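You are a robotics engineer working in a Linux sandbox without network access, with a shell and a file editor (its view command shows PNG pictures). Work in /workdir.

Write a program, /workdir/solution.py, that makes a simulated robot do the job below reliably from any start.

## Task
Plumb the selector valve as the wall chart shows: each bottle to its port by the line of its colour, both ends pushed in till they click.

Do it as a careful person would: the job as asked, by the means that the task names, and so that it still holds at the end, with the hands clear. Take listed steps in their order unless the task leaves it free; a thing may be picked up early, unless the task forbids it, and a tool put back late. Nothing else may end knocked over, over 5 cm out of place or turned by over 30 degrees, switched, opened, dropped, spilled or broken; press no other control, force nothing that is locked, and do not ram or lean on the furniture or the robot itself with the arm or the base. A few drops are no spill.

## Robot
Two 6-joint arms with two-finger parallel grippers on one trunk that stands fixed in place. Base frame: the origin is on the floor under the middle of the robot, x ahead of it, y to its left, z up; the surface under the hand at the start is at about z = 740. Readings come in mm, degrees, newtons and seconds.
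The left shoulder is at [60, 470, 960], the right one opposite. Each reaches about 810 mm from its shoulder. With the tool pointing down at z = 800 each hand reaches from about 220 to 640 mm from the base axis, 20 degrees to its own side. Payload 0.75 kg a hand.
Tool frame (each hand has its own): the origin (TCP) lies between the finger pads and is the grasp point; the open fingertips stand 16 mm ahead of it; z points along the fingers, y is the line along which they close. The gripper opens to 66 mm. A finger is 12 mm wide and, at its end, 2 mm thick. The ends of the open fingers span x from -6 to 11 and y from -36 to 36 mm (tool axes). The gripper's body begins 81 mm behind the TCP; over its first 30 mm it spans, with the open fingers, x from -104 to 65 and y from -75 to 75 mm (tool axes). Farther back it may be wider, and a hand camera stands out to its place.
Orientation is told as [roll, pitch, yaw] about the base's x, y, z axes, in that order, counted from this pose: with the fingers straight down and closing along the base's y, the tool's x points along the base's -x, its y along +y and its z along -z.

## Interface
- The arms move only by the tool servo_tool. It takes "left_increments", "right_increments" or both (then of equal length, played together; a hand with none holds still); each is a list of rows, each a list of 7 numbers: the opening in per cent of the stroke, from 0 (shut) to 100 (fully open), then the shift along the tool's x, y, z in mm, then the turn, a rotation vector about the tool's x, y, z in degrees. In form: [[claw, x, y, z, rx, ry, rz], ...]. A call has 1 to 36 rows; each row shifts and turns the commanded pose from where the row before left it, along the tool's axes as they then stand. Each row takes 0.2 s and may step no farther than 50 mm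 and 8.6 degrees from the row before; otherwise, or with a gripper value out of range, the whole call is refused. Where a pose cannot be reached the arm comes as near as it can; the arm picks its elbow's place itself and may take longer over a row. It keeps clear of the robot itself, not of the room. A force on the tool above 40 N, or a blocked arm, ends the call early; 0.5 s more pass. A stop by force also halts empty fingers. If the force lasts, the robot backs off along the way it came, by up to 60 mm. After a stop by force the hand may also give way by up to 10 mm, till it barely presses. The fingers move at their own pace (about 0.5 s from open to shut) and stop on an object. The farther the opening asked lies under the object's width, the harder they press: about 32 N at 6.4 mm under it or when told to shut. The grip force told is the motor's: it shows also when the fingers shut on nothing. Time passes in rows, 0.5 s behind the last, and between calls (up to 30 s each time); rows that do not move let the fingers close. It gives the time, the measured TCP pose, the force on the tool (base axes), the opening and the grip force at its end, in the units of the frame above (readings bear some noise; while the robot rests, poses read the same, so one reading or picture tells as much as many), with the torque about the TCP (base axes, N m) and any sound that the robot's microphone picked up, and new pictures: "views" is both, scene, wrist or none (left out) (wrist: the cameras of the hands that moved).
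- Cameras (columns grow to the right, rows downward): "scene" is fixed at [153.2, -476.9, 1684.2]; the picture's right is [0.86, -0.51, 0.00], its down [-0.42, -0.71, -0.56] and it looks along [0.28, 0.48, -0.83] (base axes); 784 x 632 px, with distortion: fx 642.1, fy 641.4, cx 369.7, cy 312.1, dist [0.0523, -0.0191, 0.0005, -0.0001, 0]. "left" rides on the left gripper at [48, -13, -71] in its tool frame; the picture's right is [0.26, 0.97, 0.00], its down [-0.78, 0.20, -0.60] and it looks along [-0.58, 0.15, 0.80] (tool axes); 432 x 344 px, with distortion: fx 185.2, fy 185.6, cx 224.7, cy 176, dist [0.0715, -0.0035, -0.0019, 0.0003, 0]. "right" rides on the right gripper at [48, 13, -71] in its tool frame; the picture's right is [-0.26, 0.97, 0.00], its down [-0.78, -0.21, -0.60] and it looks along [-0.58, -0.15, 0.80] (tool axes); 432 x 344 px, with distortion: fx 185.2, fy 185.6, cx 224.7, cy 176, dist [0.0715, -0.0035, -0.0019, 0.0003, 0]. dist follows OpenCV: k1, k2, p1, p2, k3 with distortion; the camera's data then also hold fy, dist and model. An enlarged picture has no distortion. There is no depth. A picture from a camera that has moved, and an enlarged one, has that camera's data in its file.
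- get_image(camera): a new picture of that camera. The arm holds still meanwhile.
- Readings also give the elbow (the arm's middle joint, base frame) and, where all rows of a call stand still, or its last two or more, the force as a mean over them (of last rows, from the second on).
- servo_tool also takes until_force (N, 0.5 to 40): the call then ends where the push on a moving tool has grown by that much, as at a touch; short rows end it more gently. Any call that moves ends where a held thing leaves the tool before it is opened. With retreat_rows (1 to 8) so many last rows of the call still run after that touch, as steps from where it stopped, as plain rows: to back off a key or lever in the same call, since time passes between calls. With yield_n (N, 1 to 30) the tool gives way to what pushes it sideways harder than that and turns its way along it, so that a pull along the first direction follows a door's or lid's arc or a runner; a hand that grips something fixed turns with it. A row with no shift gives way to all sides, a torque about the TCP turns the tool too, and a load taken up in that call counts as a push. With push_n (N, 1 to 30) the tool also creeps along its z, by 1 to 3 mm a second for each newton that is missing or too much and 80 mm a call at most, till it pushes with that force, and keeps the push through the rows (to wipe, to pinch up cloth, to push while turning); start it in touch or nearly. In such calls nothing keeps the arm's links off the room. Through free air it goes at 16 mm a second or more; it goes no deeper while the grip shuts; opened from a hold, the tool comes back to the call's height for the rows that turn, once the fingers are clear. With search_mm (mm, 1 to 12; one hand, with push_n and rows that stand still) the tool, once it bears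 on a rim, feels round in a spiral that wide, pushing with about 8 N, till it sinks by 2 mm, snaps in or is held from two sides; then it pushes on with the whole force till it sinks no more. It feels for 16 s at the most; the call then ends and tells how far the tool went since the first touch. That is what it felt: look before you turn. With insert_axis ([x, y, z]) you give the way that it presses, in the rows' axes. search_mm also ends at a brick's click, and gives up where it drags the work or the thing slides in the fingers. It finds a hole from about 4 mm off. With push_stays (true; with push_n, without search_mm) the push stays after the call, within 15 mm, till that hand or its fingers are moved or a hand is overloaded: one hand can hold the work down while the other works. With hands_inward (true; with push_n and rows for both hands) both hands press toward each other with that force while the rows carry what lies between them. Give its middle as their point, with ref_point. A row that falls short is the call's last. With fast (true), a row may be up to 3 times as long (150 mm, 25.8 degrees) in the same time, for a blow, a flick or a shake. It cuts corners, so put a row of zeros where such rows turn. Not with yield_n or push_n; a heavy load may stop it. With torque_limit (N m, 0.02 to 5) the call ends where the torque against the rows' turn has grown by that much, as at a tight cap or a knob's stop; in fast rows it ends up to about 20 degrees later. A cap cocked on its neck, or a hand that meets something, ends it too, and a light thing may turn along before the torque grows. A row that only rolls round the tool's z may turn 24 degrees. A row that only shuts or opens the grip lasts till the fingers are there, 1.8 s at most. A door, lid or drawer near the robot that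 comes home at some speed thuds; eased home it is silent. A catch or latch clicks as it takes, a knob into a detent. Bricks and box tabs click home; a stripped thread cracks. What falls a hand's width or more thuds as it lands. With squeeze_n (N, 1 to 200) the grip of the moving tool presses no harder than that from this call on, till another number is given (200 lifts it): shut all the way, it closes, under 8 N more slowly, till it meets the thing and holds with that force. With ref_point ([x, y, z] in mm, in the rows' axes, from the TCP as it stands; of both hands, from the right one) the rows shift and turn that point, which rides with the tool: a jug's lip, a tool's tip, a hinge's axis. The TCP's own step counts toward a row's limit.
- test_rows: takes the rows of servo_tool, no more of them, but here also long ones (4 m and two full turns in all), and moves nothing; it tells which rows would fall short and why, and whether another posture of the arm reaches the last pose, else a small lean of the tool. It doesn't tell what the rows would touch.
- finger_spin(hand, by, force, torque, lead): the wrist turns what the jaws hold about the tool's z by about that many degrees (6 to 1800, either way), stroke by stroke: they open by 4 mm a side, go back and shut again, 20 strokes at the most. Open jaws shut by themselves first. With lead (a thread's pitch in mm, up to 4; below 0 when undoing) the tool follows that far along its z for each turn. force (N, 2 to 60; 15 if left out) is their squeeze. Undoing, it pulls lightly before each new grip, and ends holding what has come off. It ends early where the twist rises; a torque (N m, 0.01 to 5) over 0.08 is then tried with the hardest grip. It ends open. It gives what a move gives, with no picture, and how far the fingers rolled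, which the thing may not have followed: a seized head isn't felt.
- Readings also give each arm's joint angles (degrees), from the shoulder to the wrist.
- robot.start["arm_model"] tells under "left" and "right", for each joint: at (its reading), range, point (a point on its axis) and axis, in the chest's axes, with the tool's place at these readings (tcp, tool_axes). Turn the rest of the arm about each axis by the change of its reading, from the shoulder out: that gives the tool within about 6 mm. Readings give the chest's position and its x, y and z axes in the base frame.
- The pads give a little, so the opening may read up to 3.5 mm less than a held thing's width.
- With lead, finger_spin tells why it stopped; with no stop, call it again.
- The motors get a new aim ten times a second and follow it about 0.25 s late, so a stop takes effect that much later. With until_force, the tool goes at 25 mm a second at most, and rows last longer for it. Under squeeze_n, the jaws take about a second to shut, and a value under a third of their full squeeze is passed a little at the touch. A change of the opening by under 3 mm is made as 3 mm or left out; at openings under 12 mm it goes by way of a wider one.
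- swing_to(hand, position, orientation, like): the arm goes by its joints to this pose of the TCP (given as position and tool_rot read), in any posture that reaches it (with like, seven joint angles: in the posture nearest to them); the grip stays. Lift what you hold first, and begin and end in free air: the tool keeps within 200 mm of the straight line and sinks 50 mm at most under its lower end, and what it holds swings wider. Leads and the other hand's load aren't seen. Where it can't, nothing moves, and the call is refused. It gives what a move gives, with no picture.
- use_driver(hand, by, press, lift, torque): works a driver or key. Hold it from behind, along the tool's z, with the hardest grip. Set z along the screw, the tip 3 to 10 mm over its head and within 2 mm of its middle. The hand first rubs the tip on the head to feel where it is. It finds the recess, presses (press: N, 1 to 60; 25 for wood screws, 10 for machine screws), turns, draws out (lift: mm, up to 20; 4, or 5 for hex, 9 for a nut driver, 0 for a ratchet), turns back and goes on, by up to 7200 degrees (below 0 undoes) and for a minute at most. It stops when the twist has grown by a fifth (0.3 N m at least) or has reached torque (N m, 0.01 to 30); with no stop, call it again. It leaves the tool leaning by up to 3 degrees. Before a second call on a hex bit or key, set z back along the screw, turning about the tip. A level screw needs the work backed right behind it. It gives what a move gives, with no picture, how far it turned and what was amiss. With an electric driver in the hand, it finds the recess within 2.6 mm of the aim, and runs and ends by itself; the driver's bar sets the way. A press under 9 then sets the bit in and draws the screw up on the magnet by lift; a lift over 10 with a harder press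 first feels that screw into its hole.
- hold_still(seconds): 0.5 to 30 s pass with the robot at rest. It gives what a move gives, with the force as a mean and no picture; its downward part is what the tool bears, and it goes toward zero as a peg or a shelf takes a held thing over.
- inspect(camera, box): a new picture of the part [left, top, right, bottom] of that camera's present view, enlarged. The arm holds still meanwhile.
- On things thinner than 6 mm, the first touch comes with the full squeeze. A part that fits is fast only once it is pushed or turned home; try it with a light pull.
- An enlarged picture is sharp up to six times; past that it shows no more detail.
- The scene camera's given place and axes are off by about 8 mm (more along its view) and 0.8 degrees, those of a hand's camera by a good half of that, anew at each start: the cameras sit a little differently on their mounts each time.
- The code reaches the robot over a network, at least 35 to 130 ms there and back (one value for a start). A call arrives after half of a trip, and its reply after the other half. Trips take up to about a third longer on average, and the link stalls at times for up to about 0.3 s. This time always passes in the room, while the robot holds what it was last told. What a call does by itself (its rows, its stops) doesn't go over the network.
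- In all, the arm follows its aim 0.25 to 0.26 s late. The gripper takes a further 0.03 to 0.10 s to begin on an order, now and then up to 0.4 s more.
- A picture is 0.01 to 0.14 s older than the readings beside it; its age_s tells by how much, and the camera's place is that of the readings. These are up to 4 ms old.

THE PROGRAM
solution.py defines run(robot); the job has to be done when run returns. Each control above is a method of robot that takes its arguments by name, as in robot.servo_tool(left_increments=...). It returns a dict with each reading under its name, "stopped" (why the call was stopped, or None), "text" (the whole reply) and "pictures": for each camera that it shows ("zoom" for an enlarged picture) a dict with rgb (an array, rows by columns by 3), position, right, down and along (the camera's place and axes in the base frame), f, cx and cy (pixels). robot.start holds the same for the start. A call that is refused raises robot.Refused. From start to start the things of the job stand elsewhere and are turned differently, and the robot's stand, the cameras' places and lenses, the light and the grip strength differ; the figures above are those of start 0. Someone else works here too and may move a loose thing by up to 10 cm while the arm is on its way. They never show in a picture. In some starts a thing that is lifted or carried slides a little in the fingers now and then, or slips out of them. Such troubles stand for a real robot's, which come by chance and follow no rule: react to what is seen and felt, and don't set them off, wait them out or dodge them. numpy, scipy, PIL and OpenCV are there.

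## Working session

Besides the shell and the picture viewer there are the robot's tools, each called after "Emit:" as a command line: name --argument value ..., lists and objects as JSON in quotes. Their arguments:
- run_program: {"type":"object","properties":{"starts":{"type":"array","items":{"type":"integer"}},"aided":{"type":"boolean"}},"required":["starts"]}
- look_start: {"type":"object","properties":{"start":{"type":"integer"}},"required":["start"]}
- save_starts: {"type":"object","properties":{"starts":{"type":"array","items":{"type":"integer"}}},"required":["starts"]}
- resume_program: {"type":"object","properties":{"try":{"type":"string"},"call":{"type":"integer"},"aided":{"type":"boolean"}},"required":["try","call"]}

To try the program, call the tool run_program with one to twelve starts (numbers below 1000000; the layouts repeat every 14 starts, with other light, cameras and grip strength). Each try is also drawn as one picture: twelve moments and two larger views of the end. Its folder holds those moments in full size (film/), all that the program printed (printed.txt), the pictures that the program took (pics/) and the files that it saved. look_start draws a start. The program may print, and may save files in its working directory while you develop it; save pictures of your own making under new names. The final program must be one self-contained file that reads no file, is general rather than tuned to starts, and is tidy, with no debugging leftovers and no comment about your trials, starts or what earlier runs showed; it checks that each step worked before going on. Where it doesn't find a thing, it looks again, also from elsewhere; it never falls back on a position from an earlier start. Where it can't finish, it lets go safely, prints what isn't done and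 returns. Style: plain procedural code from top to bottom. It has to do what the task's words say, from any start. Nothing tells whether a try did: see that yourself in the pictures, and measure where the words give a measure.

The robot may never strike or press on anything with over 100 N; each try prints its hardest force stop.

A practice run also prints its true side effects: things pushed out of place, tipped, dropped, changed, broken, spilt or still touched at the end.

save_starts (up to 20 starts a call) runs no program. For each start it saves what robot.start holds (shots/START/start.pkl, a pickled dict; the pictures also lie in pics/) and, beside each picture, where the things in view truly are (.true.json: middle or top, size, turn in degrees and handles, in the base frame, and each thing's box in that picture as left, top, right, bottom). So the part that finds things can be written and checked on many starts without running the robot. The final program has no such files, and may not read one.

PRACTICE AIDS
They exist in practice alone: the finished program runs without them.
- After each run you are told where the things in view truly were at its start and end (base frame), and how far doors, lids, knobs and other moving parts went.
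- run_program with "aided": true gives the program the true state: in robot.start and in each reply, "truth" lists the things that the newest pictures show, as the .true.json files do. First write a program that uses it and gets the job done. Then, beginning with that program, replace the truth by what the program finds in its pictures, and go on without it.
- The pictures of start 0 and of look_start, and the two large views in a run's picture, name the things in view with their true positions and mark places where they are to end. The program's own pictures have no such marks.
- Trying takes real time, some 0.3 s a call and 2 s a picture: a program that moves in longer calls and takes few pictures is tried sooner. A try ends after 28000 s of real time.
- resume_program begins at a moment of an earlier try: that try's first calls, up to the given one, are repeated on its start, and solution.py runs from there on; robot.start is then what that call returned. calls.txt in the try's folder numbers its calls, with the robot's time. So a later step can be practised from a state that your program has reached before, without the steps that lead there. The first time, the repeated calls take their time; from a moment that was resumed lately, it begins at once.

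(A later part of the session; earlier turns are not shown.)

View /workdir/view/scenes0.png

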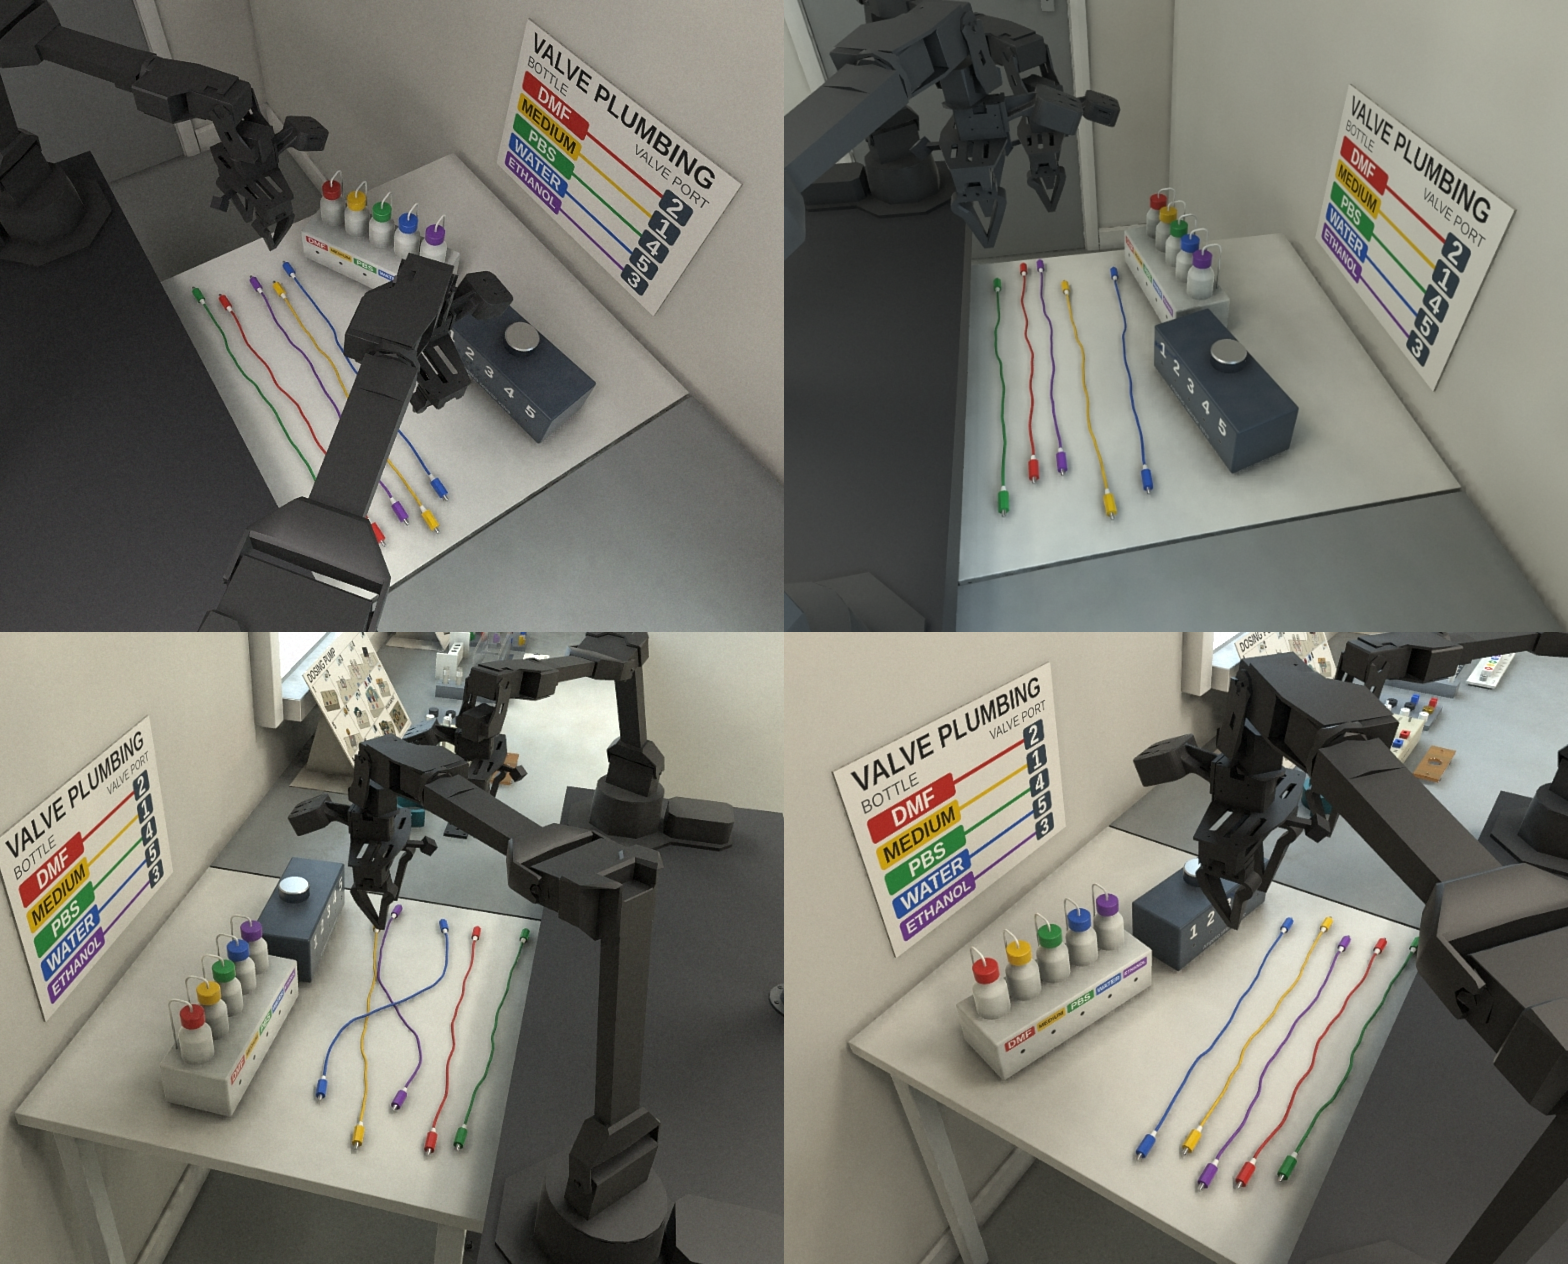

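View /workdir/view/scenes1.png

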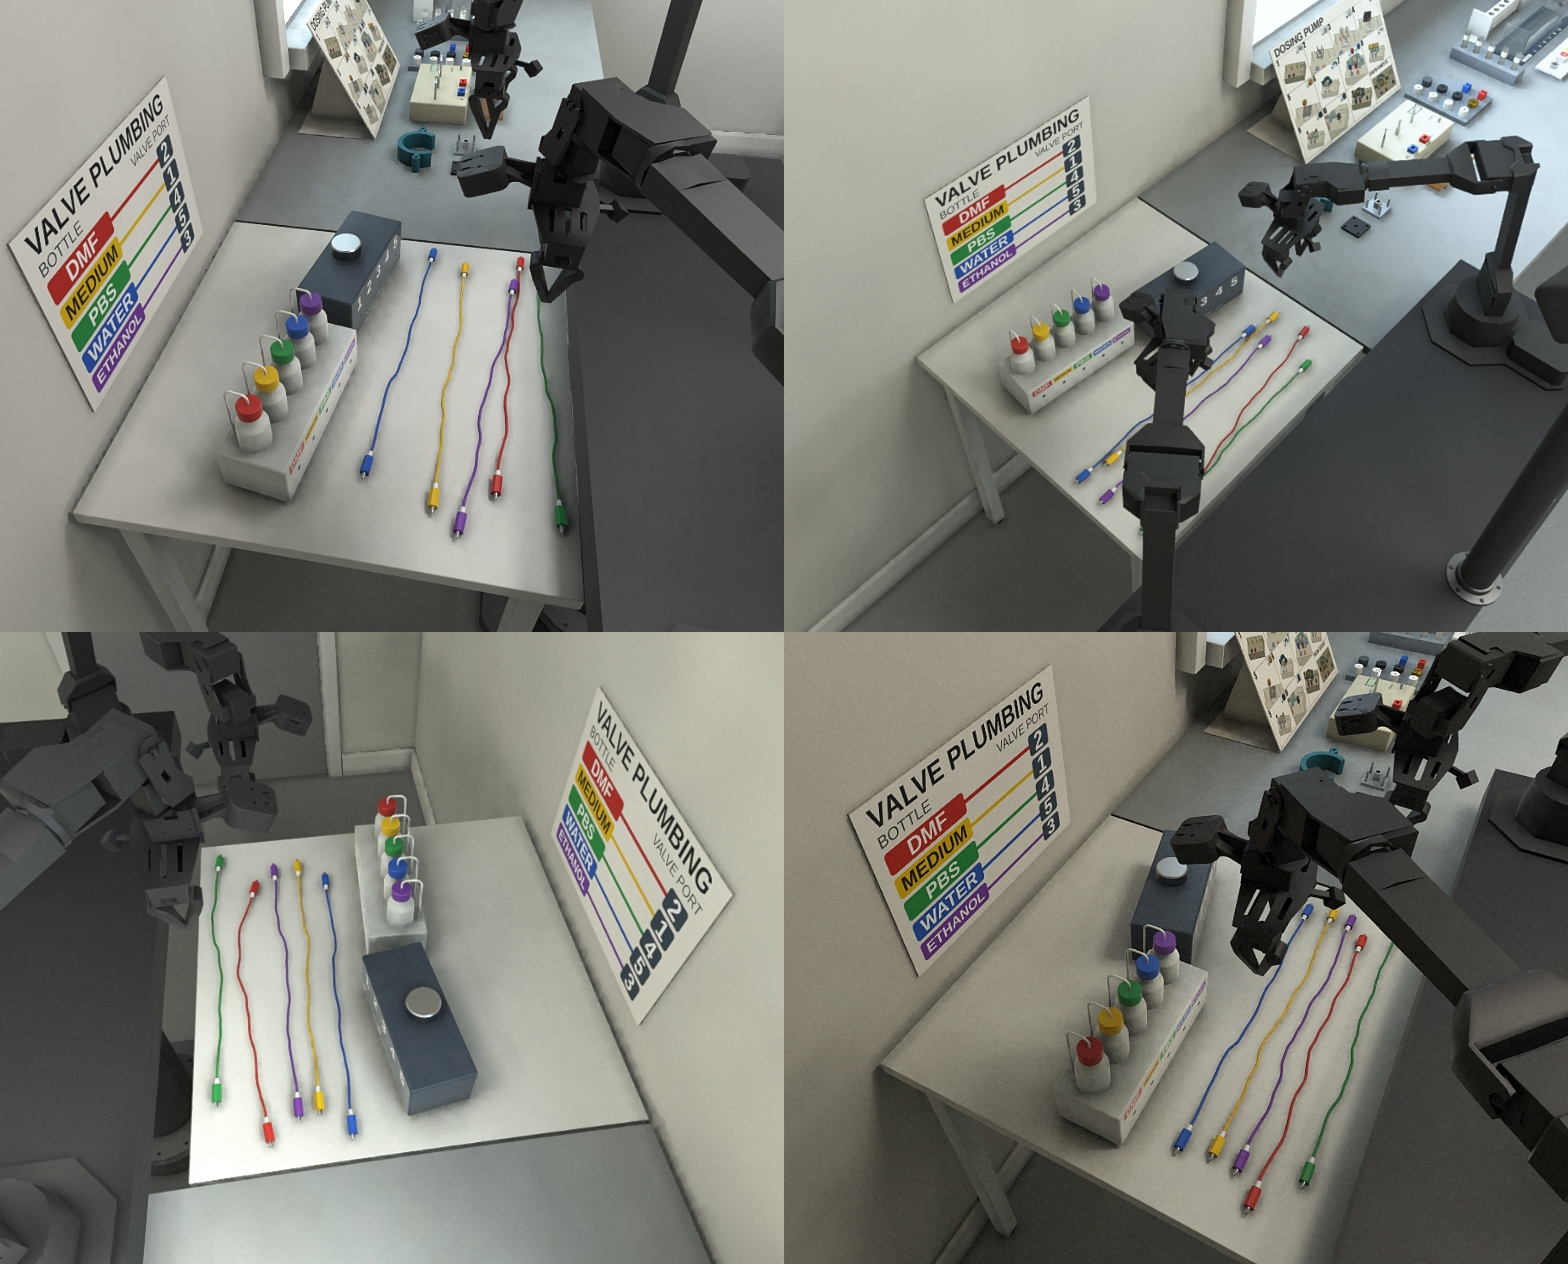

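View /workdir/view/scenes2.png

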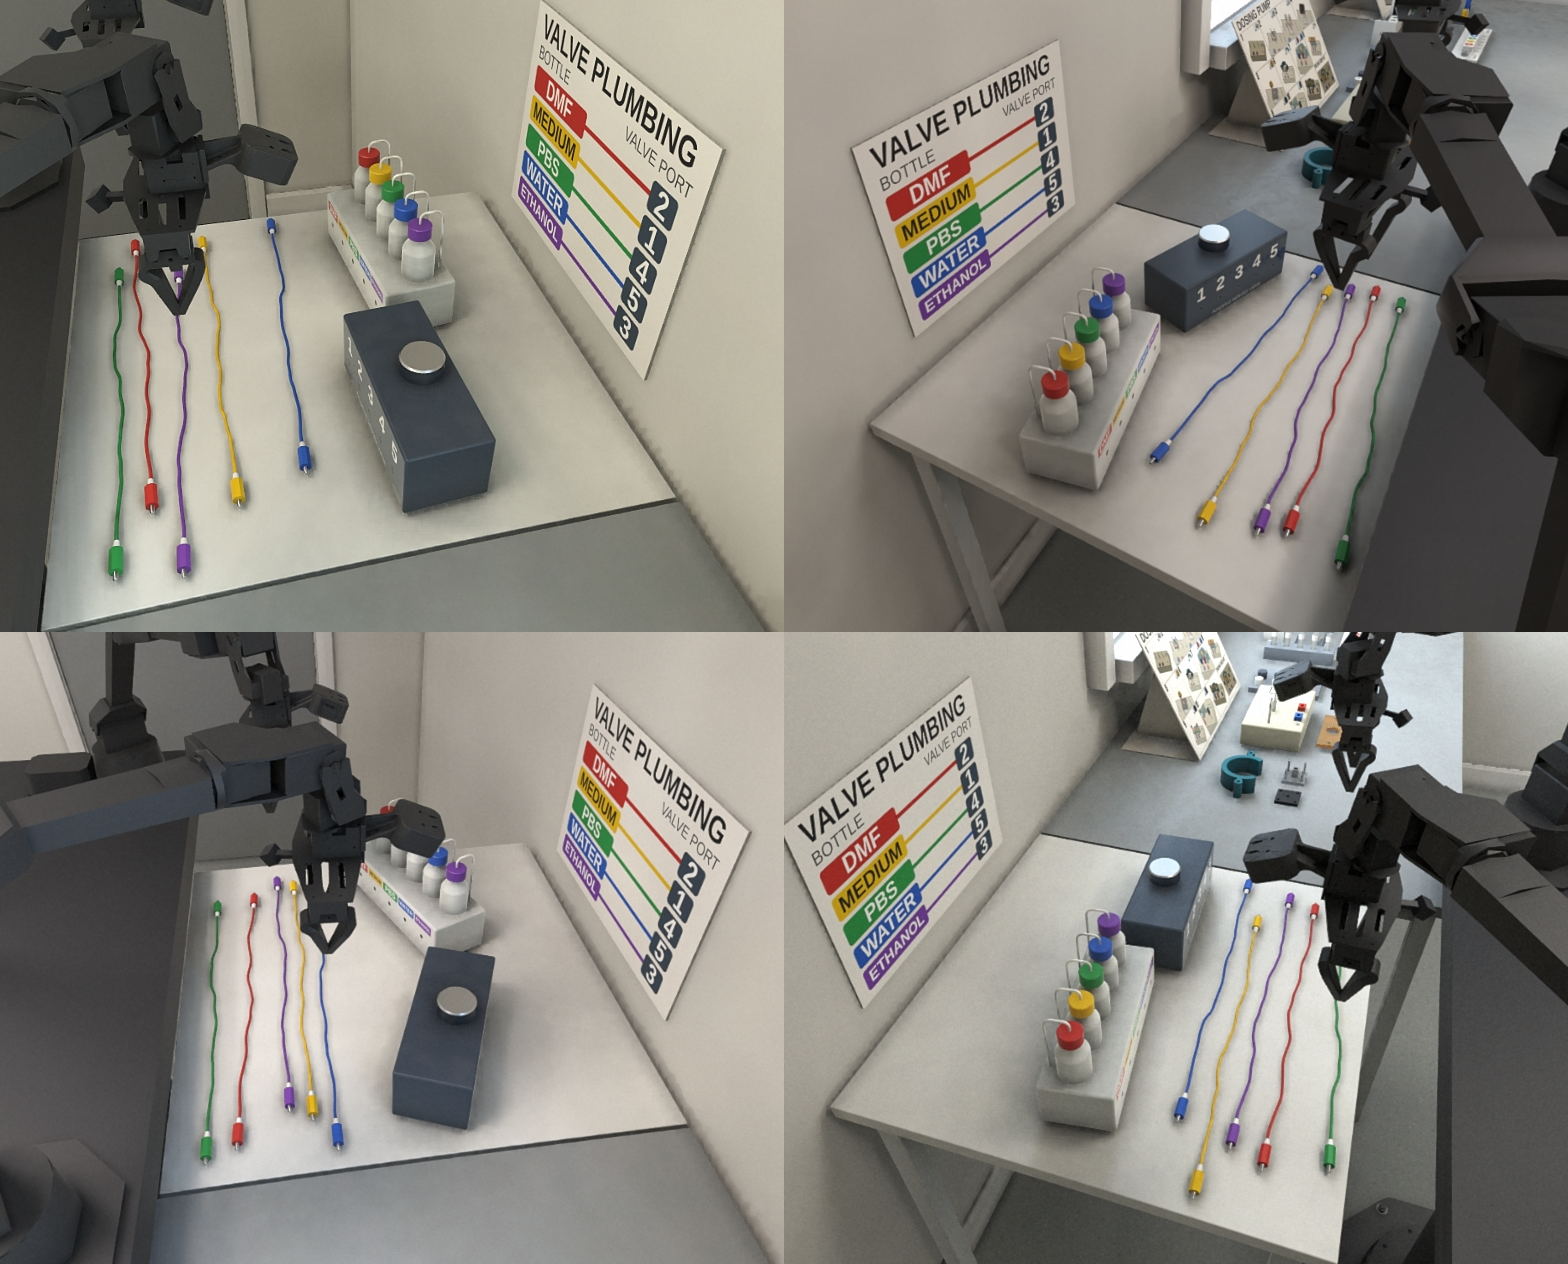

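View /workdir/view/scenes3.png

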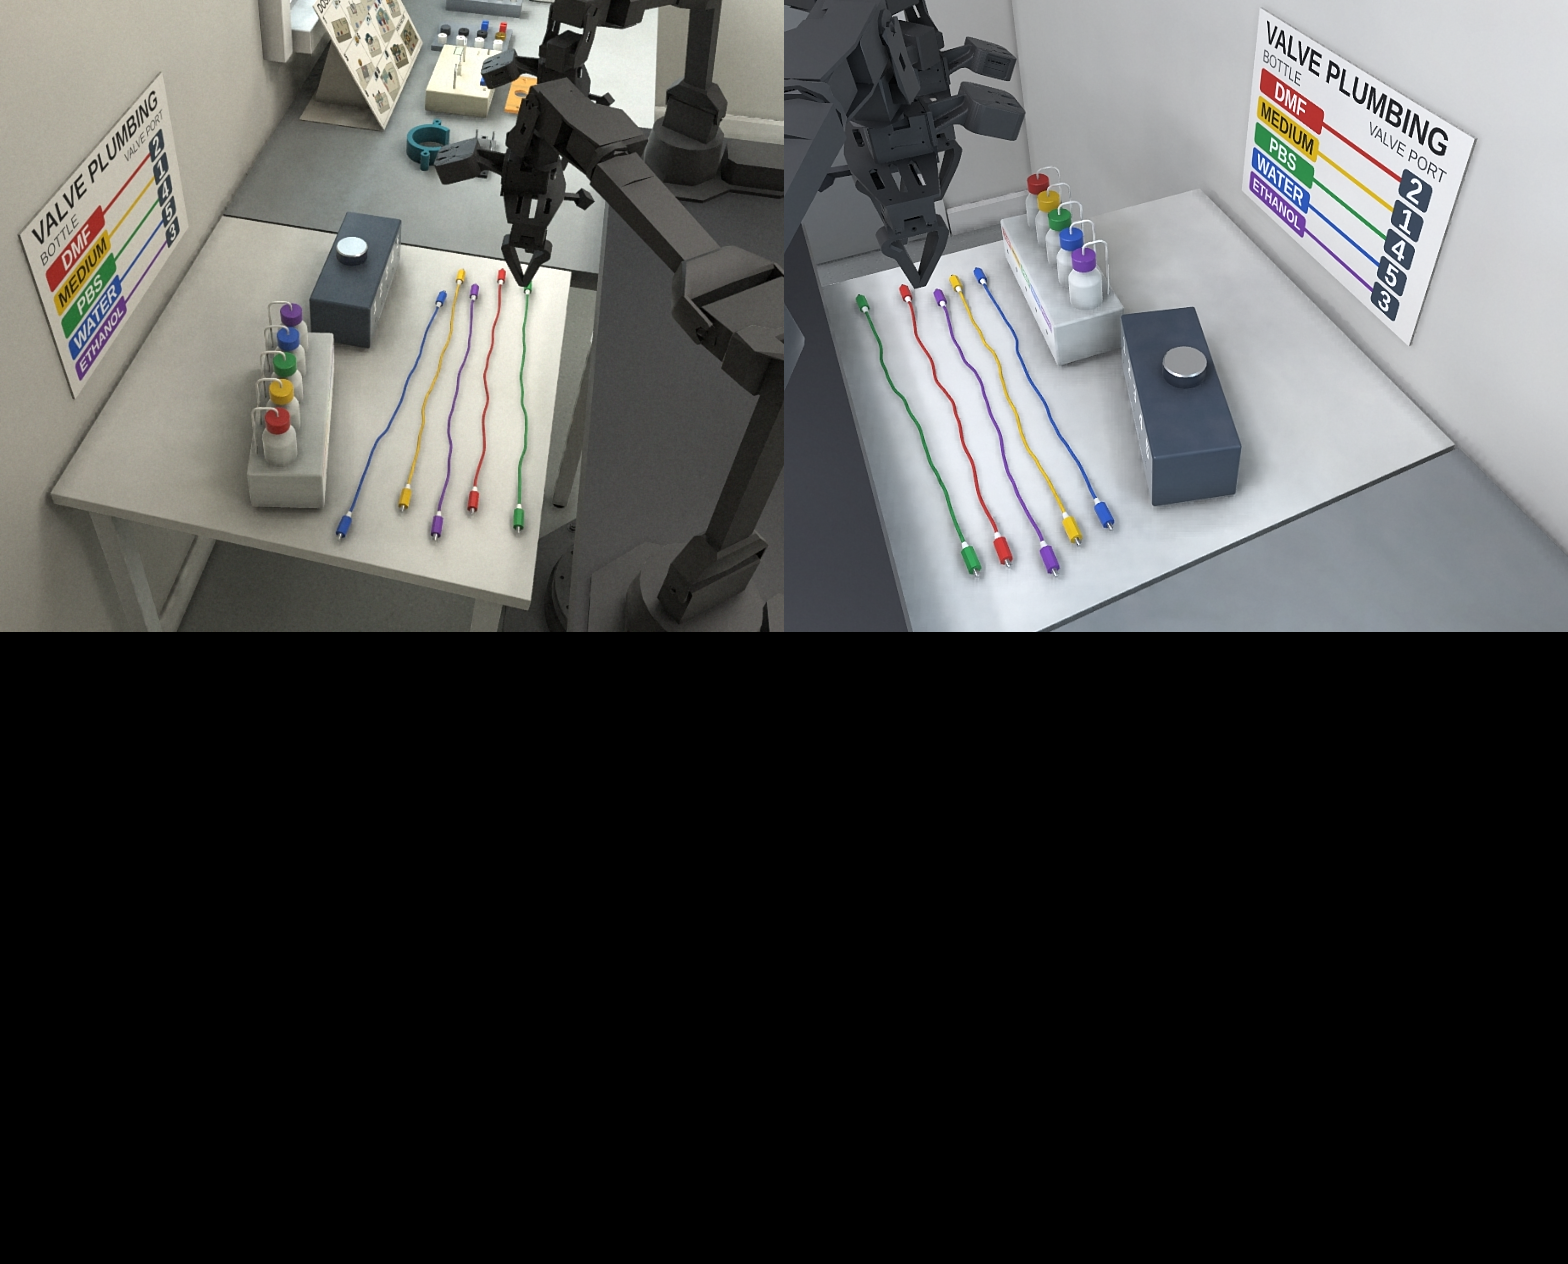

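```bash
cd /workdir; cat > solution.py <<'EOF'
import numpy as np, cv2, os, sys, pickle
from scipy.spatial.transform import Rotation as Rot
R0 = np.diag([-1.0, 1.0, -1.0])
def rpy(a): return Rot.from_euler('xyz', a, degrees=True).as_matrix() @ R0
def pose(r, h): return np.array(r[h+'_position']), rpy(r[h+'_tool_rot'])
def rows_to(p0,Ra,p1,Rb,claw,step=25,ang=6):
    rv = Rot.from_matrix(Ra.T@Rb).as_rotvec(degrees=True)
    n = int(max(1,np.ceil(np.linalg.norm(p1-p0)/step),np.ceil(np.linalg.norm(rv)/ang)))
    rows=[]; R=Ra
    for i in range(n):
        rows.append([claw,*(R.T@(p1-p0)/n),*(rv/n)])
        R=R@Rot.from_rotvec(rv/n,degrees=True).as_matrix()
    return [[float(x) for x in r] for r in rows]
def run(robot):
    print(os.getcwd(), os.listdir('.'), sys.version, os.path.exists('/workdir/shots'))
    r=robot.start
    print(r.get('truth'))
    cmd={h:pose(r,h) for h in ('left','right')}
    def go(h,p,a,claw=100,**kw):
        p=np.array(p,float); R=rpy(a)
        rows=rows_to(*cmd[h],p,R,claw)
        r=robot.servo_tool(**{h+'_increments':rows},**kw)
        cmd[h]=(p,R)
        print('go',h,p,a,'->',r[h+'_position'],r[h+'_tool_rot'],r[h+'_contact_force'],r['stopped'],r[h+'_joint angles'])
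        return r
    r=go('left',[400,65,830],[0,-30,28],views='wrist')
    print(r['text']); print(r.keys())
    z=robot.inspect(camera='left',box=[150,110,294,225]); print(z['text']); print({k:(v if k!='rgb' else v.shape) for k,v in z['pictures']['zoom'].items()})
    z=robot.inspect(camera='left',box=[190,140,262,197]); print({k:(v if k!='rgb' else v.shape) for k,v in z['pictures']['zoom'].items()})
    z=robot.inspect(camera='left',box=[0,0,432,344]); print({k:(v if k!='rgb' else v.shape) for k,v in z['pictures']['zoom'].items()})
    for i in range(3):
        r=robot.servo_tool(left_increments=[[100,0,0,0,0,0,0]]); print(r['left_position'],r['left_tool_rot'],r['time_s'])
    r=go('right',[460,-178,830],[0,-30,7],views='both')
    z=robot.inspect(camera='right',box=[150,110,294,225])
    z=robot.inspect(camera='right',box=[0,0,432,344])
    r=go('right',[397,-263,830],[0,-20,-90],views='both')
    r=go('right',[397,-263,785],[0,-20,-90],claw=45,views='both')
    z=robot.inspect(camera='right',box=[150,60,294,175])
    z=robot.inspect(camera='scene',box=[380,400,520,540]);print({k:(v if k!='rgb' else v.shape) for k,v in z['pictures']['zoom'].items()})
    print(z.get('truth'))
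EOF
```

```text
(no output)
```

Emit:
run_program --starts '[0]' --aided true

```text
start 0: the program ran to its end; ended at 13 s after 14 calls; force stops 0; side effects: none; picture: runs/002_start0/film.png
truly, at the start (base frame, mm): green line middle [237.0, 9.0, 743.0]; green connector middle [227.0, 250.0, 747.0], turned -2.0 degrees; red line middle [272.0, -30.0, 743.0]; red connector middle [261.0, 210.0, 747.0], turned -10.0 degrees; red connector middle [283.0, -271.0, 747.0], turned -3.0 degrees; purple line middle [327.0, -22.0, 743.0]; purple connector middle [325.0, 219.0, 747.0], turned -7.0 degrees; purple connector middle [328.0, -263.0, 747.0], turned -4.0 degrees; yellow line middle [358.0, -55.0, 743.0]; yellow connector middle [356.0, 186.0, 747.0], turned -7.0 degrees; yellow connector middle [359.0, -295.0, 747.0], turned -6.0 degrees; blue line middle [395.0, -23.0, 743.0]; blue connector middle [392.0, 218.0, 747.0], turned -5.0 degrees; blue connector middle [397.0, -263.0, 747.0], turned -6.0 degrees; bottle station middle [538.0, 138.0, 826.0], turned -62.0 degrees; selector valve middle [601.0, -161.0, 797.0], turned -83.0 degrees
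truly, at the end (base frame, mm): green line middle [237.0, 9.0, 743.0]; green connector middle [227.0, 250.0, 747.0], turned -2.0 degrees; green connector middle [247.0, -232.0, 747.0], turned -6.0 degrees; red line middle [272.0, -30.0, 743.0]; red connector middle [261.0, 210.0, 747.0], turned -10.0 degrees; red connector middle [283.0, -271.0, 747.0], turned -3.0 degrees; purple line middle [327.0, -22.0, 743.0]; purple connector middle [325.0, 219.0, 747.0], turned -7.0 degrees; purple connector middle [328.0, -263.0, 747.0], turned -4.0 degrees; yellow line middle [358.0, -55.0, 743.0]; yellow connector middle [356.0, 186.0, 747.0], turned -7.0 degrees; yellow connector middle [359.0, -295.0, 747.0], turned -6.0 degrees; blue line middle [395.0, -23.0, 743.0]; blue connector middle [392.0, 218.0, 747.0], turned -5.0 degrees; blue connector middle [397.0, -263.0, 747.0], turned -6.0 degrees; bottle station middle [538.0, 138.0, 826.0], turned -62.0 degrees

[{'name': 'green line', 'centre': [237.0, 9.0, 743.0], 'corners': [[228.0, 229.0, 747.0], [247.0, -211.0, 747.0], [247.0, -211.0, 747.0], [228.0, 229.0, 747.0]], 'top_z': 747.0}, {'name': 'green connector', 'centre': [227.0, 250.0, 747.0], 'size': [13.0, 13.0, 46.0], 'yaw': -2.0, 'tilt': 90, 'foot_top_z': [740.0, 753.0]}, {'name': 'green connector', 'centre': [247.0, -232.0, 747.0], 'size': [13.0, 13.0, 46.0], 'yaw': -6.0, 'tilt': 90, 'foot_top_z': [740.0, 753.0]}, {'name': 'red line', 'centre': [272.0, -30.0, 743.0], 'corners': [[262.0, 190.0, 747.0], [282.0, -250.0, 747.0], [282.0, -250.0, 747.0], [262.0, 190.0, 747.0]], 'top_z': 747.0}, {'name': 'red connector', 'centre': [261.0, 210.0, 747.0], 'size': [13.0, 13.0, 46.0], 'yaw': -10.0, 'tilt': 90, 'foot_top_z': [740.0, 753.0]}, {'name': 'red connector', 'centre':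 [283.0, -271.0, 747.0], 'size': [13.0, 13.0, 46.0], 'yaw': -3.0, 'tilt': 90, 'foot_top_z': [740.0, 753.0]}, {'name': 'purple line', 'centre': [327.0, -22.0, 743.0], 'corners': [[325.0, 198.0, 747.0], [328.0, -242.0, 747.0], [328.0, -242.0, 747.0], [325.0, 198.0, 747.0]], 'top_z': 747.0}, {'name': 'purple connector', 'centre': [325.0, 219.0, 747.0], 'size': [13.0, 13.0, 46.0], 'yaw': -7.0, 'tilt': 90, 'foot_top_z': [740.0, 753.0]}, {'name': 'purple connector', 'centre': [328.0, -263.0, 747.0], 'size': [13.0, 13.0, 46.0], 'yaw': -4.0, 'tilt': 90, 'foot_top_z': [740.0, 753.0]}, {'name': 'yellow line', 'centre': [358.0, -55.0, 743.0], 'corners': [[356.0, 165.0, 747.0], [359.0, -275.0, 747.0], [359.0, -275.0, 747.0], [356.0, 165.0, 747.0]], 'top_z': 747.0}, {'name': 'yellow connector', 'centre': [356.0, 186.0, 747.0], 'size': [13.0, 13.0, 46.0], 'yaw': -7.0, 'tilt': 90, 'foot_top_z': [740.0, 753.0]}, {'name': 'yellow connector', 'centre': [359.0, -295.0, 747.0], 'size': [13.0, 13.0, 46.0], 'yaw': -6.0, 'tilt': 90, 'foot_top_z': [740.0, 753.0]}, {'name': 'blue line', 'centre': [395.0, -23.0, 743.0], 'corners': [[392.0, 197.0, 747.0], [397.0, -243.0, 747.0], [397.0, -243.0, 747.0], [392.0, 197.0, 747.0]], 'top_z': 747.0}, {'name': 'blue connector', 'centre': [392.0, 218.0, 747.0], 'size': [13.0, 13.0, 46.0], 'yaw': -5.0, 'tilt': 90, 'foot_top_z': [740.0, 753.0]}, {'name': 'blue connector', 'centre': [397.0, -263.0, 747.0], 'size': [13.0, 13.0, 46.0], 'yaw': -6.0, 'tilt': 90, 'foot_top_z': [740.0, 753.0]}, {'name': 'bottle station', 'centre': [538.0, 138.0, 826.0], 'size': [270.0, 100.0, 173.0], 'yaw': -62.0, 'tilt': 0, 'foot_top_z': [740.0, 913.0]}]
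```

```bash
cd /workdir; ls -R runs | head -70; cat runs/002_start0/calls.txt; grep -v "^\[{'name" runs/002_start0/printed.txt | cut -c1-600
```

```text
runs:
002_start0

runs/002_start0:
calls.txt
film
film.png
pics
printed.txt
solution.py

runs/002_start0/film:
00_0s.png
01_0s.png
02_7s.png
03_7s.png
04_7s.png
05_12s.png
06_12s.png
07_13s.png
08_13s.png
09_13s.png
10_13s.png
11_13s.png

runs/002_start0/pics:
000_left.json
000_left.png
000_right.json
000_right.png
000_scene.json
000_scene.png
001_left.json
001_left.png
002_zoom.json
002_zoom.png
003_zoom.json
003_zoom.png
004_zoom.json
004_zoom.png
008_right.json
008_right.png
008_scene.json
008_scene.png
009_zoom.json
009_zoom.png
010_zoom.json
010_zoom.png
011_right.json
011_right.png
011_scene.json
011_scene.png
012_right.json
012_right.png
012_scene.json
012_scene.png
013_zoom.json
013_zoom.png
014_zoom.json
014_zoom.png
1 2.2 s servo_tool
2 2.3 s inspect
3 2.4 s inspect
4 2.4 s inspect
5 3.2 s servo_tool
6 4.0 s servo_tool
7 4.8 s servo_tool
8 7.2 s servo_tool
9 7.3 s inspect
10 7.4 s inspect
11 11.6 s servo_tool
12 12.6 s servo_tool
13 12.7 s inspect
14 12.8 s inspect
/workdir/runs/002_start0 ['.link', 'solution.py', 'printed.txt', 'pics'] 3.13.15 (main, Aug  5 2026, 12:25:43) [GCC 15.3.0] True
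go left [400.  65. 830.] [0, -30, 28] -> [398.8, 67.3, 834.3] [-0.1, -29.6, 27.9] [-3.1, 6.4, 0.5] None [60.7, 42.2, 0.0, 74.3, -32.6, 66.3, 102.7]
time_s: 2.2
left_position: [398.8, 67.3, 834.3]
left_tool_rot: [-0.1, -29.6, 27.9]
left_contact_force: [-3.1, 6.4, 0.5]
left_torque: [-0.02, 0.05, 0.05]
left_finger_gap: 66.0
left_grasp_force: 0.1
left_joint angles: [60.7, 42.2, 0.0, 74.3, -32.6, 66.3, 102.7]
left_elbow: [179.9, 256.0, 1142.0]
right_position: [369.8, -196.0, 1009.6]
right_tool_rot: [-0.5, 0.4, 0.1]
right_contact_force: [-0.3, -0.5, -1.1]
right_torque: [0.07, -0.03, 0.03]
right_finger_gap: 66.0
right_grasp_force: 0.2
right_joint angles: [41.6, 11.4, 0.0, 84.9, -0.1, 84.4, 41.4]
right_elbow: [148.0, -391.8, 1242.0]
left joints allow a turn about the tool's z of: [270.0, -70.0]
chest position: [0.1, -0.0, 960.0]
chest axes: [[1.0, 0.0, 0.0], [0.0, 1.0, 0.0], [0.0, 0.0, 1.0]]
dict_keys(['stopped', 'text', 'time_s', 'left_position', 'left_tool_rot', 'left_contact_force', 'left_torque', 'left_finger_gap', 'left_grasp_force', 'left_joint angles', 'left_elbow', 'right_position', 'right_tool_rot', 'right_contact_force', 'right_torque', 'right_finger_gap', 'right_grasp_force', 'right_joint angles', 'right_elbow', "left joints allow a turn about the tool's z of", 'chest position', 'chest axes', 'truth', 'pictures'])
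3.01 times; it has an f, cx and cy of its own
{'position': array([337.3,  20.3, 870.8]), 'right': array([-0.6477,  0.7509, -0.1289]), 'down': array([0.2378, 0.3599, 0.9022]), 'along': array([ 0.7238,  0.5537, -0.4117]), 'f': 558.1, 'cx': 223.9, 'cy': 196.2, 'age_s': 0.104, 'rgb': (343, 432, 3)}
{'position': array([337.4,  20.3, 870.7]), 'right': array([-0.6475,  0.751 , -0.129 ]), 'down': array([0.2373, 0.3596, 0.9024]), 'along': array([ 0.7241,  0.5538, -0.4111]), 'f': 1114.6, 'cx': 208.0, 'cy': 216.2, 'age_s': 0.073, 'rgb': (343, 432, 3)}
{'position': array([337.4,  20.3, 870.6]), 'right': array([-0.6474,  0.7511, -0.1291]), 'down': array([0.2371, 0.3594, 0.9025]), 'along': array([ 0.7243,  0.5538, -0.4108]), 'f': 195.0, 'cx': 221.0, 'cy': 174.3, 'age_s': 0.087, 'rgb': (343, 432, 3)}
[399.6, 67.1, 833.7] [-0.1, -29.8, 27.9] 3.2
[399.6, 66.9, 833.7] [-0.2, -29.8, 27.9] 4.0
[399.7, 66.7, 833.8] [-0.2, -29.8, 27.9] 4.8
go right [ 460. -178.  830.] [0, -30, 7] -> [462.4, -177.4, 839.5] [0.8, -30.4, 5.9] [0.4, 0.2, 2.1] None [42.8, 25.4, 0.0, 104.9, -36.7, 29.2, 65.8]
go right [ 397. -263.  830.] [0, -20, -90] -> [396.5, -260.8, 832.0] [0.3, -19.6, -89.5] [-2.9, -2.3, 0.9] None [39.5, 27.7, 0.0, 98.7, -16.6, 66.9, 137.3]
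go right [ 397. -263.  785.] [0, -20, -90] -> [399.5, -258.2, 793.4] [0.9, -19.1, -90.3] [1.3, 1.0, 0.7] None [39.4, 32.5, 0.0, 99.1, -17.2, 61.4, 139.6]
{'position': array([ 153.2, -476.9, 1684.2]), 'right': array([ 0.8622, -0.5065,  0.    ]), 'down': array([-0.4195, -0.7142, -0.5603]), 'along': array([ 0.2838,  0.4831, -0.8283]), 'f': 2939.4, 'cx': 25.7, 'cy': -401.3, 'age_s': 0.099, 'rgb': (636, 784, 3)}
```

View /workdir/runs/002_start0/film.png

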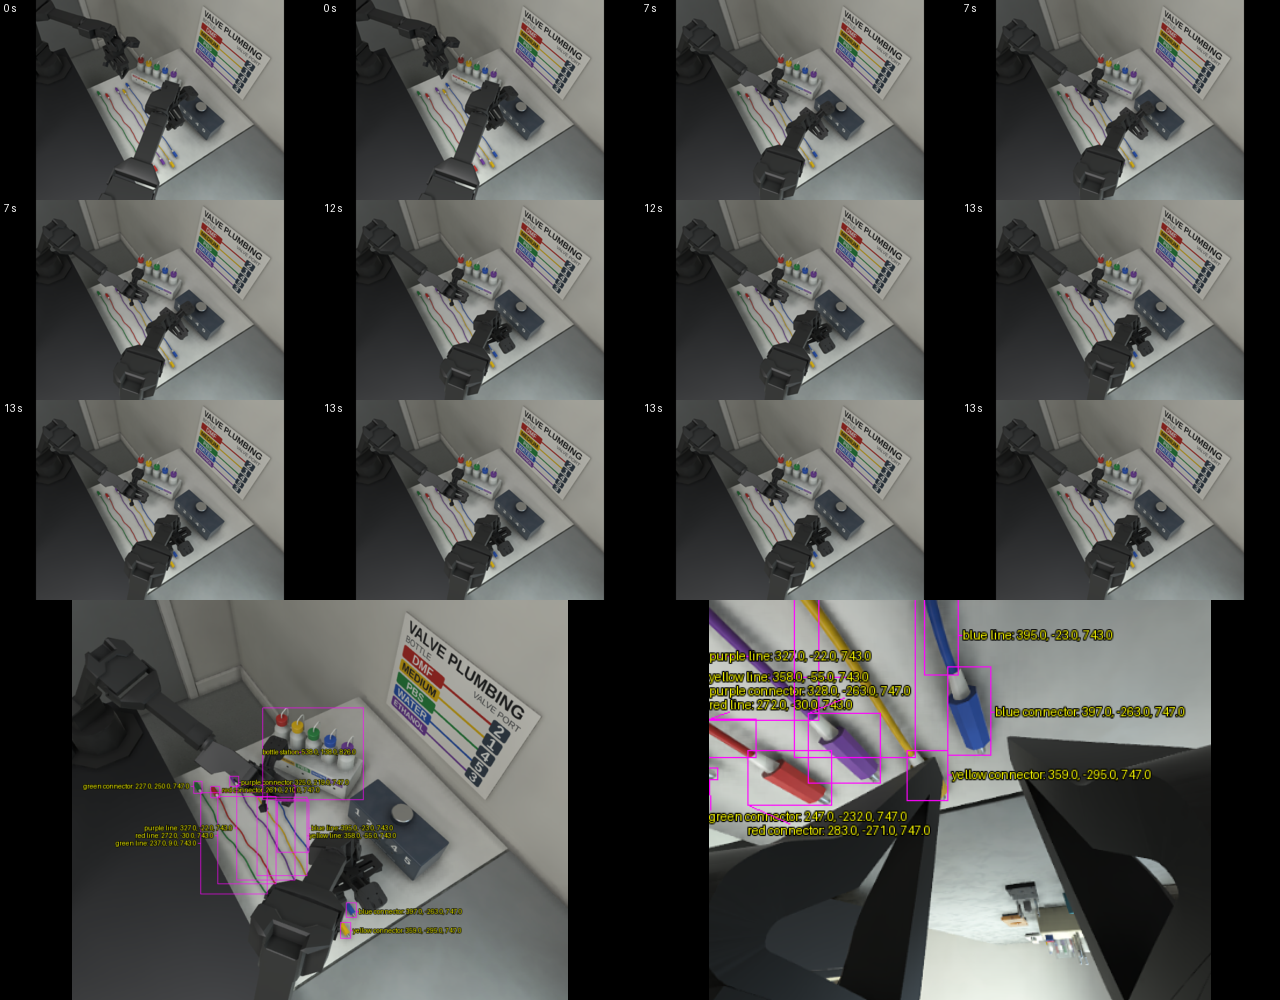

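```bash
cd /workdir; cat > mont.py <<'EOF'
import sys, cv2, numpy as np
def mont(files, out, cols=3, size=(520,414), rot=False):
    ims=[]
    for f in files:
        im=cv2.imread(f) if isinstance(f,str) else f
        if rot and im.shape[1]<500: im=im[::-1,::-1].copy()
        s=min(size[0]/im.shape[1],size[1]/im.shape[0])
        im=cv2.resize(im,None,fx=s,fy=s,interpolation=cv2.INTER_AREA if s<1 else cv2.INTER_CUBIC)
        c=np.zeros((size[1],size[0],3),np.uint8); c[:im.shape[0],:im.shape[1]]=im[:size[1],:size[0]]
        if isinstance(f,str): cv2.putText(c,f.split('/')[-1][:-4],(4,16),0,0.5,(0,255,255),1)
        ims.append(c)
    while len(ims)%cols: ims.append(np.zeros_like(ims[0]))
    cv2.imwrite(out,np.vstack([np.hstack(ims[i:i+cols]) for i in range(0,len(ims),cols)]))
if __name__=='__main__':
    cols=int(sys.argv[1]); w=int(sys.argv[2])
    mont(sys.argv[3:],'/workdir/view/m.png',cols,(w,int(w*0.8)),rot=True)
EOF
cd runs/002_start0/pics; python3 /workdir/mont.py 3 520 001_left.png 002_zoom.png 003_zoom.png 008_right.png 009_zoom.png 011_right.png 012_right.png 013_zoom.png 014_zoom.png
```

```text
(no output)
```

View /workdir/view/m.png

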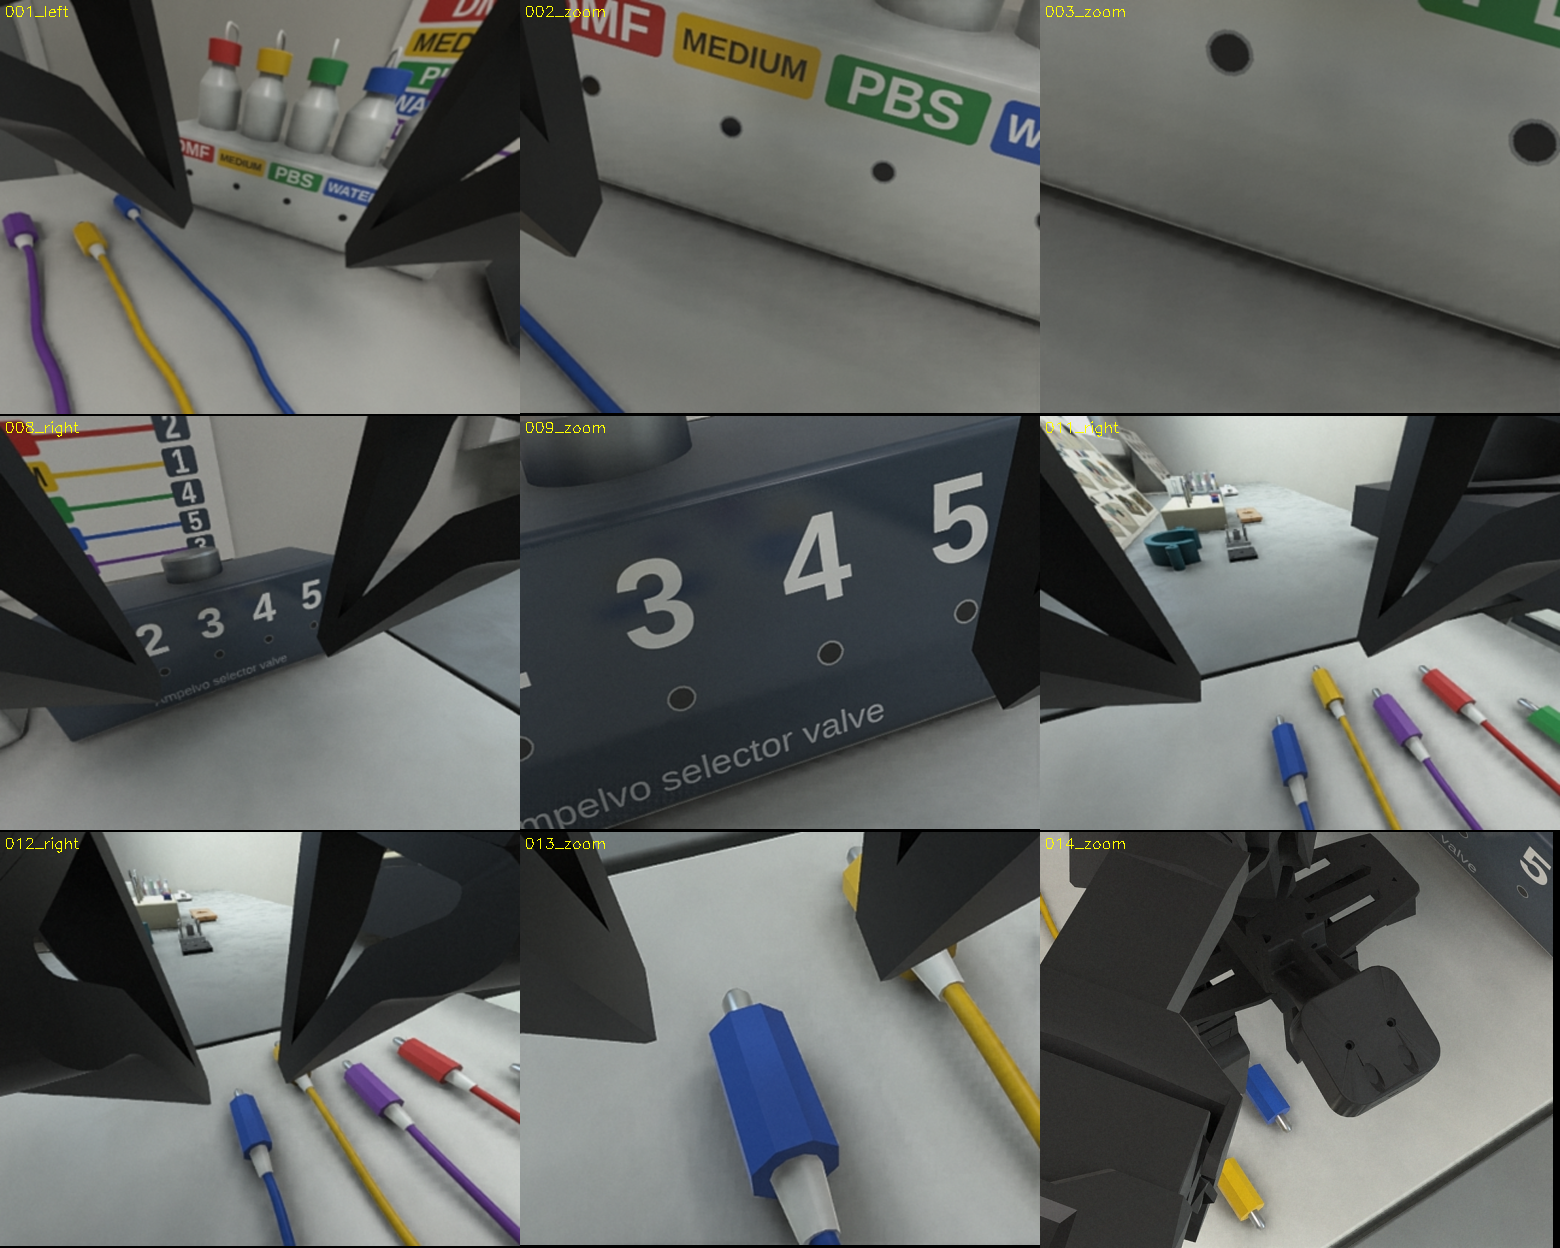

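```bash
cd /workdir; cat > dev.py <<'EOF'
import numpy as np, cv2, os, sys, pickle, time
from scipy.spatial.transform import Rotation as Rot
R0 = np.diag([-1.0, 1.0, -1.0])
def rpy(a): return Rot.from_euler('xyz', a, degrees=True).as_matrix() @ R0
def pose(r, h): return np.array(r[h+'_position']), rpy(r[h+'_tool_rot'])
def rows_to(p0,Ra,p1,Rb,claw,step=25,ang=6):
    rv = Rot.from_matrix(Ra.T@Rb).as_rotvec(degrees=True)
    n = int(max(1,np.ceil(np.linalg.norm(p1-p0)/step),np.ceil(np.linalg.norm(rv)/ang)))
    rows=[]; R=Ra
    for i in range(n):
        rows.append([claw,*(R.T@(p1-p0)/n),*(rv/n)])
        R=R@Rot.from_rotvec(rv/n,degrees=True).as_matrix()
    return [[float(x) for x in r] for r in rows]
class Rec:
    """records every call and reply"""
    def __init__(s,robot):
        s._r=robot; s.start=robot.start; s.Refused=robot.Refused; s.n=0
        s.f=open('log.pkl','wb'); s._put('start',{},robot.start)
    def _put(s,name,kw,r):
        r2=dict(r); r2['pictures']={c:{k:v for k,v in p.items() if k!='rgb'} for c,p in r.get('pictures',{}).items()}
        pickle.dump((name,kw,r2),s.f); s.f.flush()
    def __getattr__(s,name):
        f=getattr(s._r,name)
        def g(**kw):
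            r=f(**kw); s.n+=1; s._put(name,kw,r); return r
        return g
def load(run):
    out=[]; f=open(run+'/log.pkl','rb')
    while True:
        try: out.append(pickle.load(f))
        except EOFError: return out
def getpic(run,log,i,cam=None):
    ps=log[i][2]['pictures']; cam=cam or list(ps)[0]
    p=dict(ps[cam]); p['rgb']=cv2.imread(f'{run}/pics/{i:03d}_{cam}.png')[:,:,::-1].copy(); return p
EOF
cat > solution.py <<'EOF'
import sys; sys.path.insert(0,'/workdir')
from dev import *
def run(robot):
    robot=Rec(robot); r=robot.start; t0=time.time()
    cmd={h:pose(r,h) for h in ('left','right')}
    def go(h,p,a,claw=100,**kw):
        p=np.array(p,float); R=rpy(a)
        rows=rows_to(*cmd[h],p,R,claw)+[[claw,0,0,0,0,0,0]]*2
        r=robot.servo_tool(**{h+'_increments':rows},**kw)
        cmd[h]=(p,R)
        print(robot.n,'go',h,p.round(),a,'->',r[h+'_position'],r[h+'_tool_rot'],r[h+'_contact_force'],r['stopped'],r[h+'_joint angles'],round(time.time()-t0))
        return r
    T={t['name']:t for t in r['truth']}
    for h,name in (('left','bottle station'),('right','selector valve')):
        home=cmd[h][0].copy()
        yaw=T[name]['yaw']+90; n=np.array([np.cos(np.radians(yaw)),np.sin(np.radians(yaw)),0]); l=np.array([-n[1],n[0],0])
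        F=np.array(T[name]['centre'])-50*n; F[2]=740
        go(h,F-170*n+[0,0,200],[0,-30,yaw],views='wrist')
        for box in ([60,40,204,155],[160,40,304,155],[260,40,404,155],[60,120,204,235],[160,120,304,235],[260,120,404,235]):
            robot.inspect(camera=h,box=box)
        for (d,s,z,pi,dy) in [(100,0,140,-30,0),(60,0,110,-30,0),(60,60,110,-30,0),(60,-60,110,-30,0),(60,-60,80,-30,0),(40,0,80,-30,0),(40,0,40,-30,0),(70,0,40,-30,0),(70,0,80,-30,0),(130,0,130,-10,0),(130,0,130,-45,0),(130,80,130,-30,-35),(130,-80,130,-30,35),(200,0,200,-20,0)]:
            go(h,F-d*n+s*l+[0,0,z],[0,pi,yaw+dy],views='wrist')
        for c in (50,20,0,100):
            go(h,F-200*n+[0,0,200],[0,0,yaw],claw=c,views='wrist')
            robot.inspect(camera=h,box=[110,70,320,237])
        go(h,home,[0,0,0])
EOF
```

```text
(no output)
```

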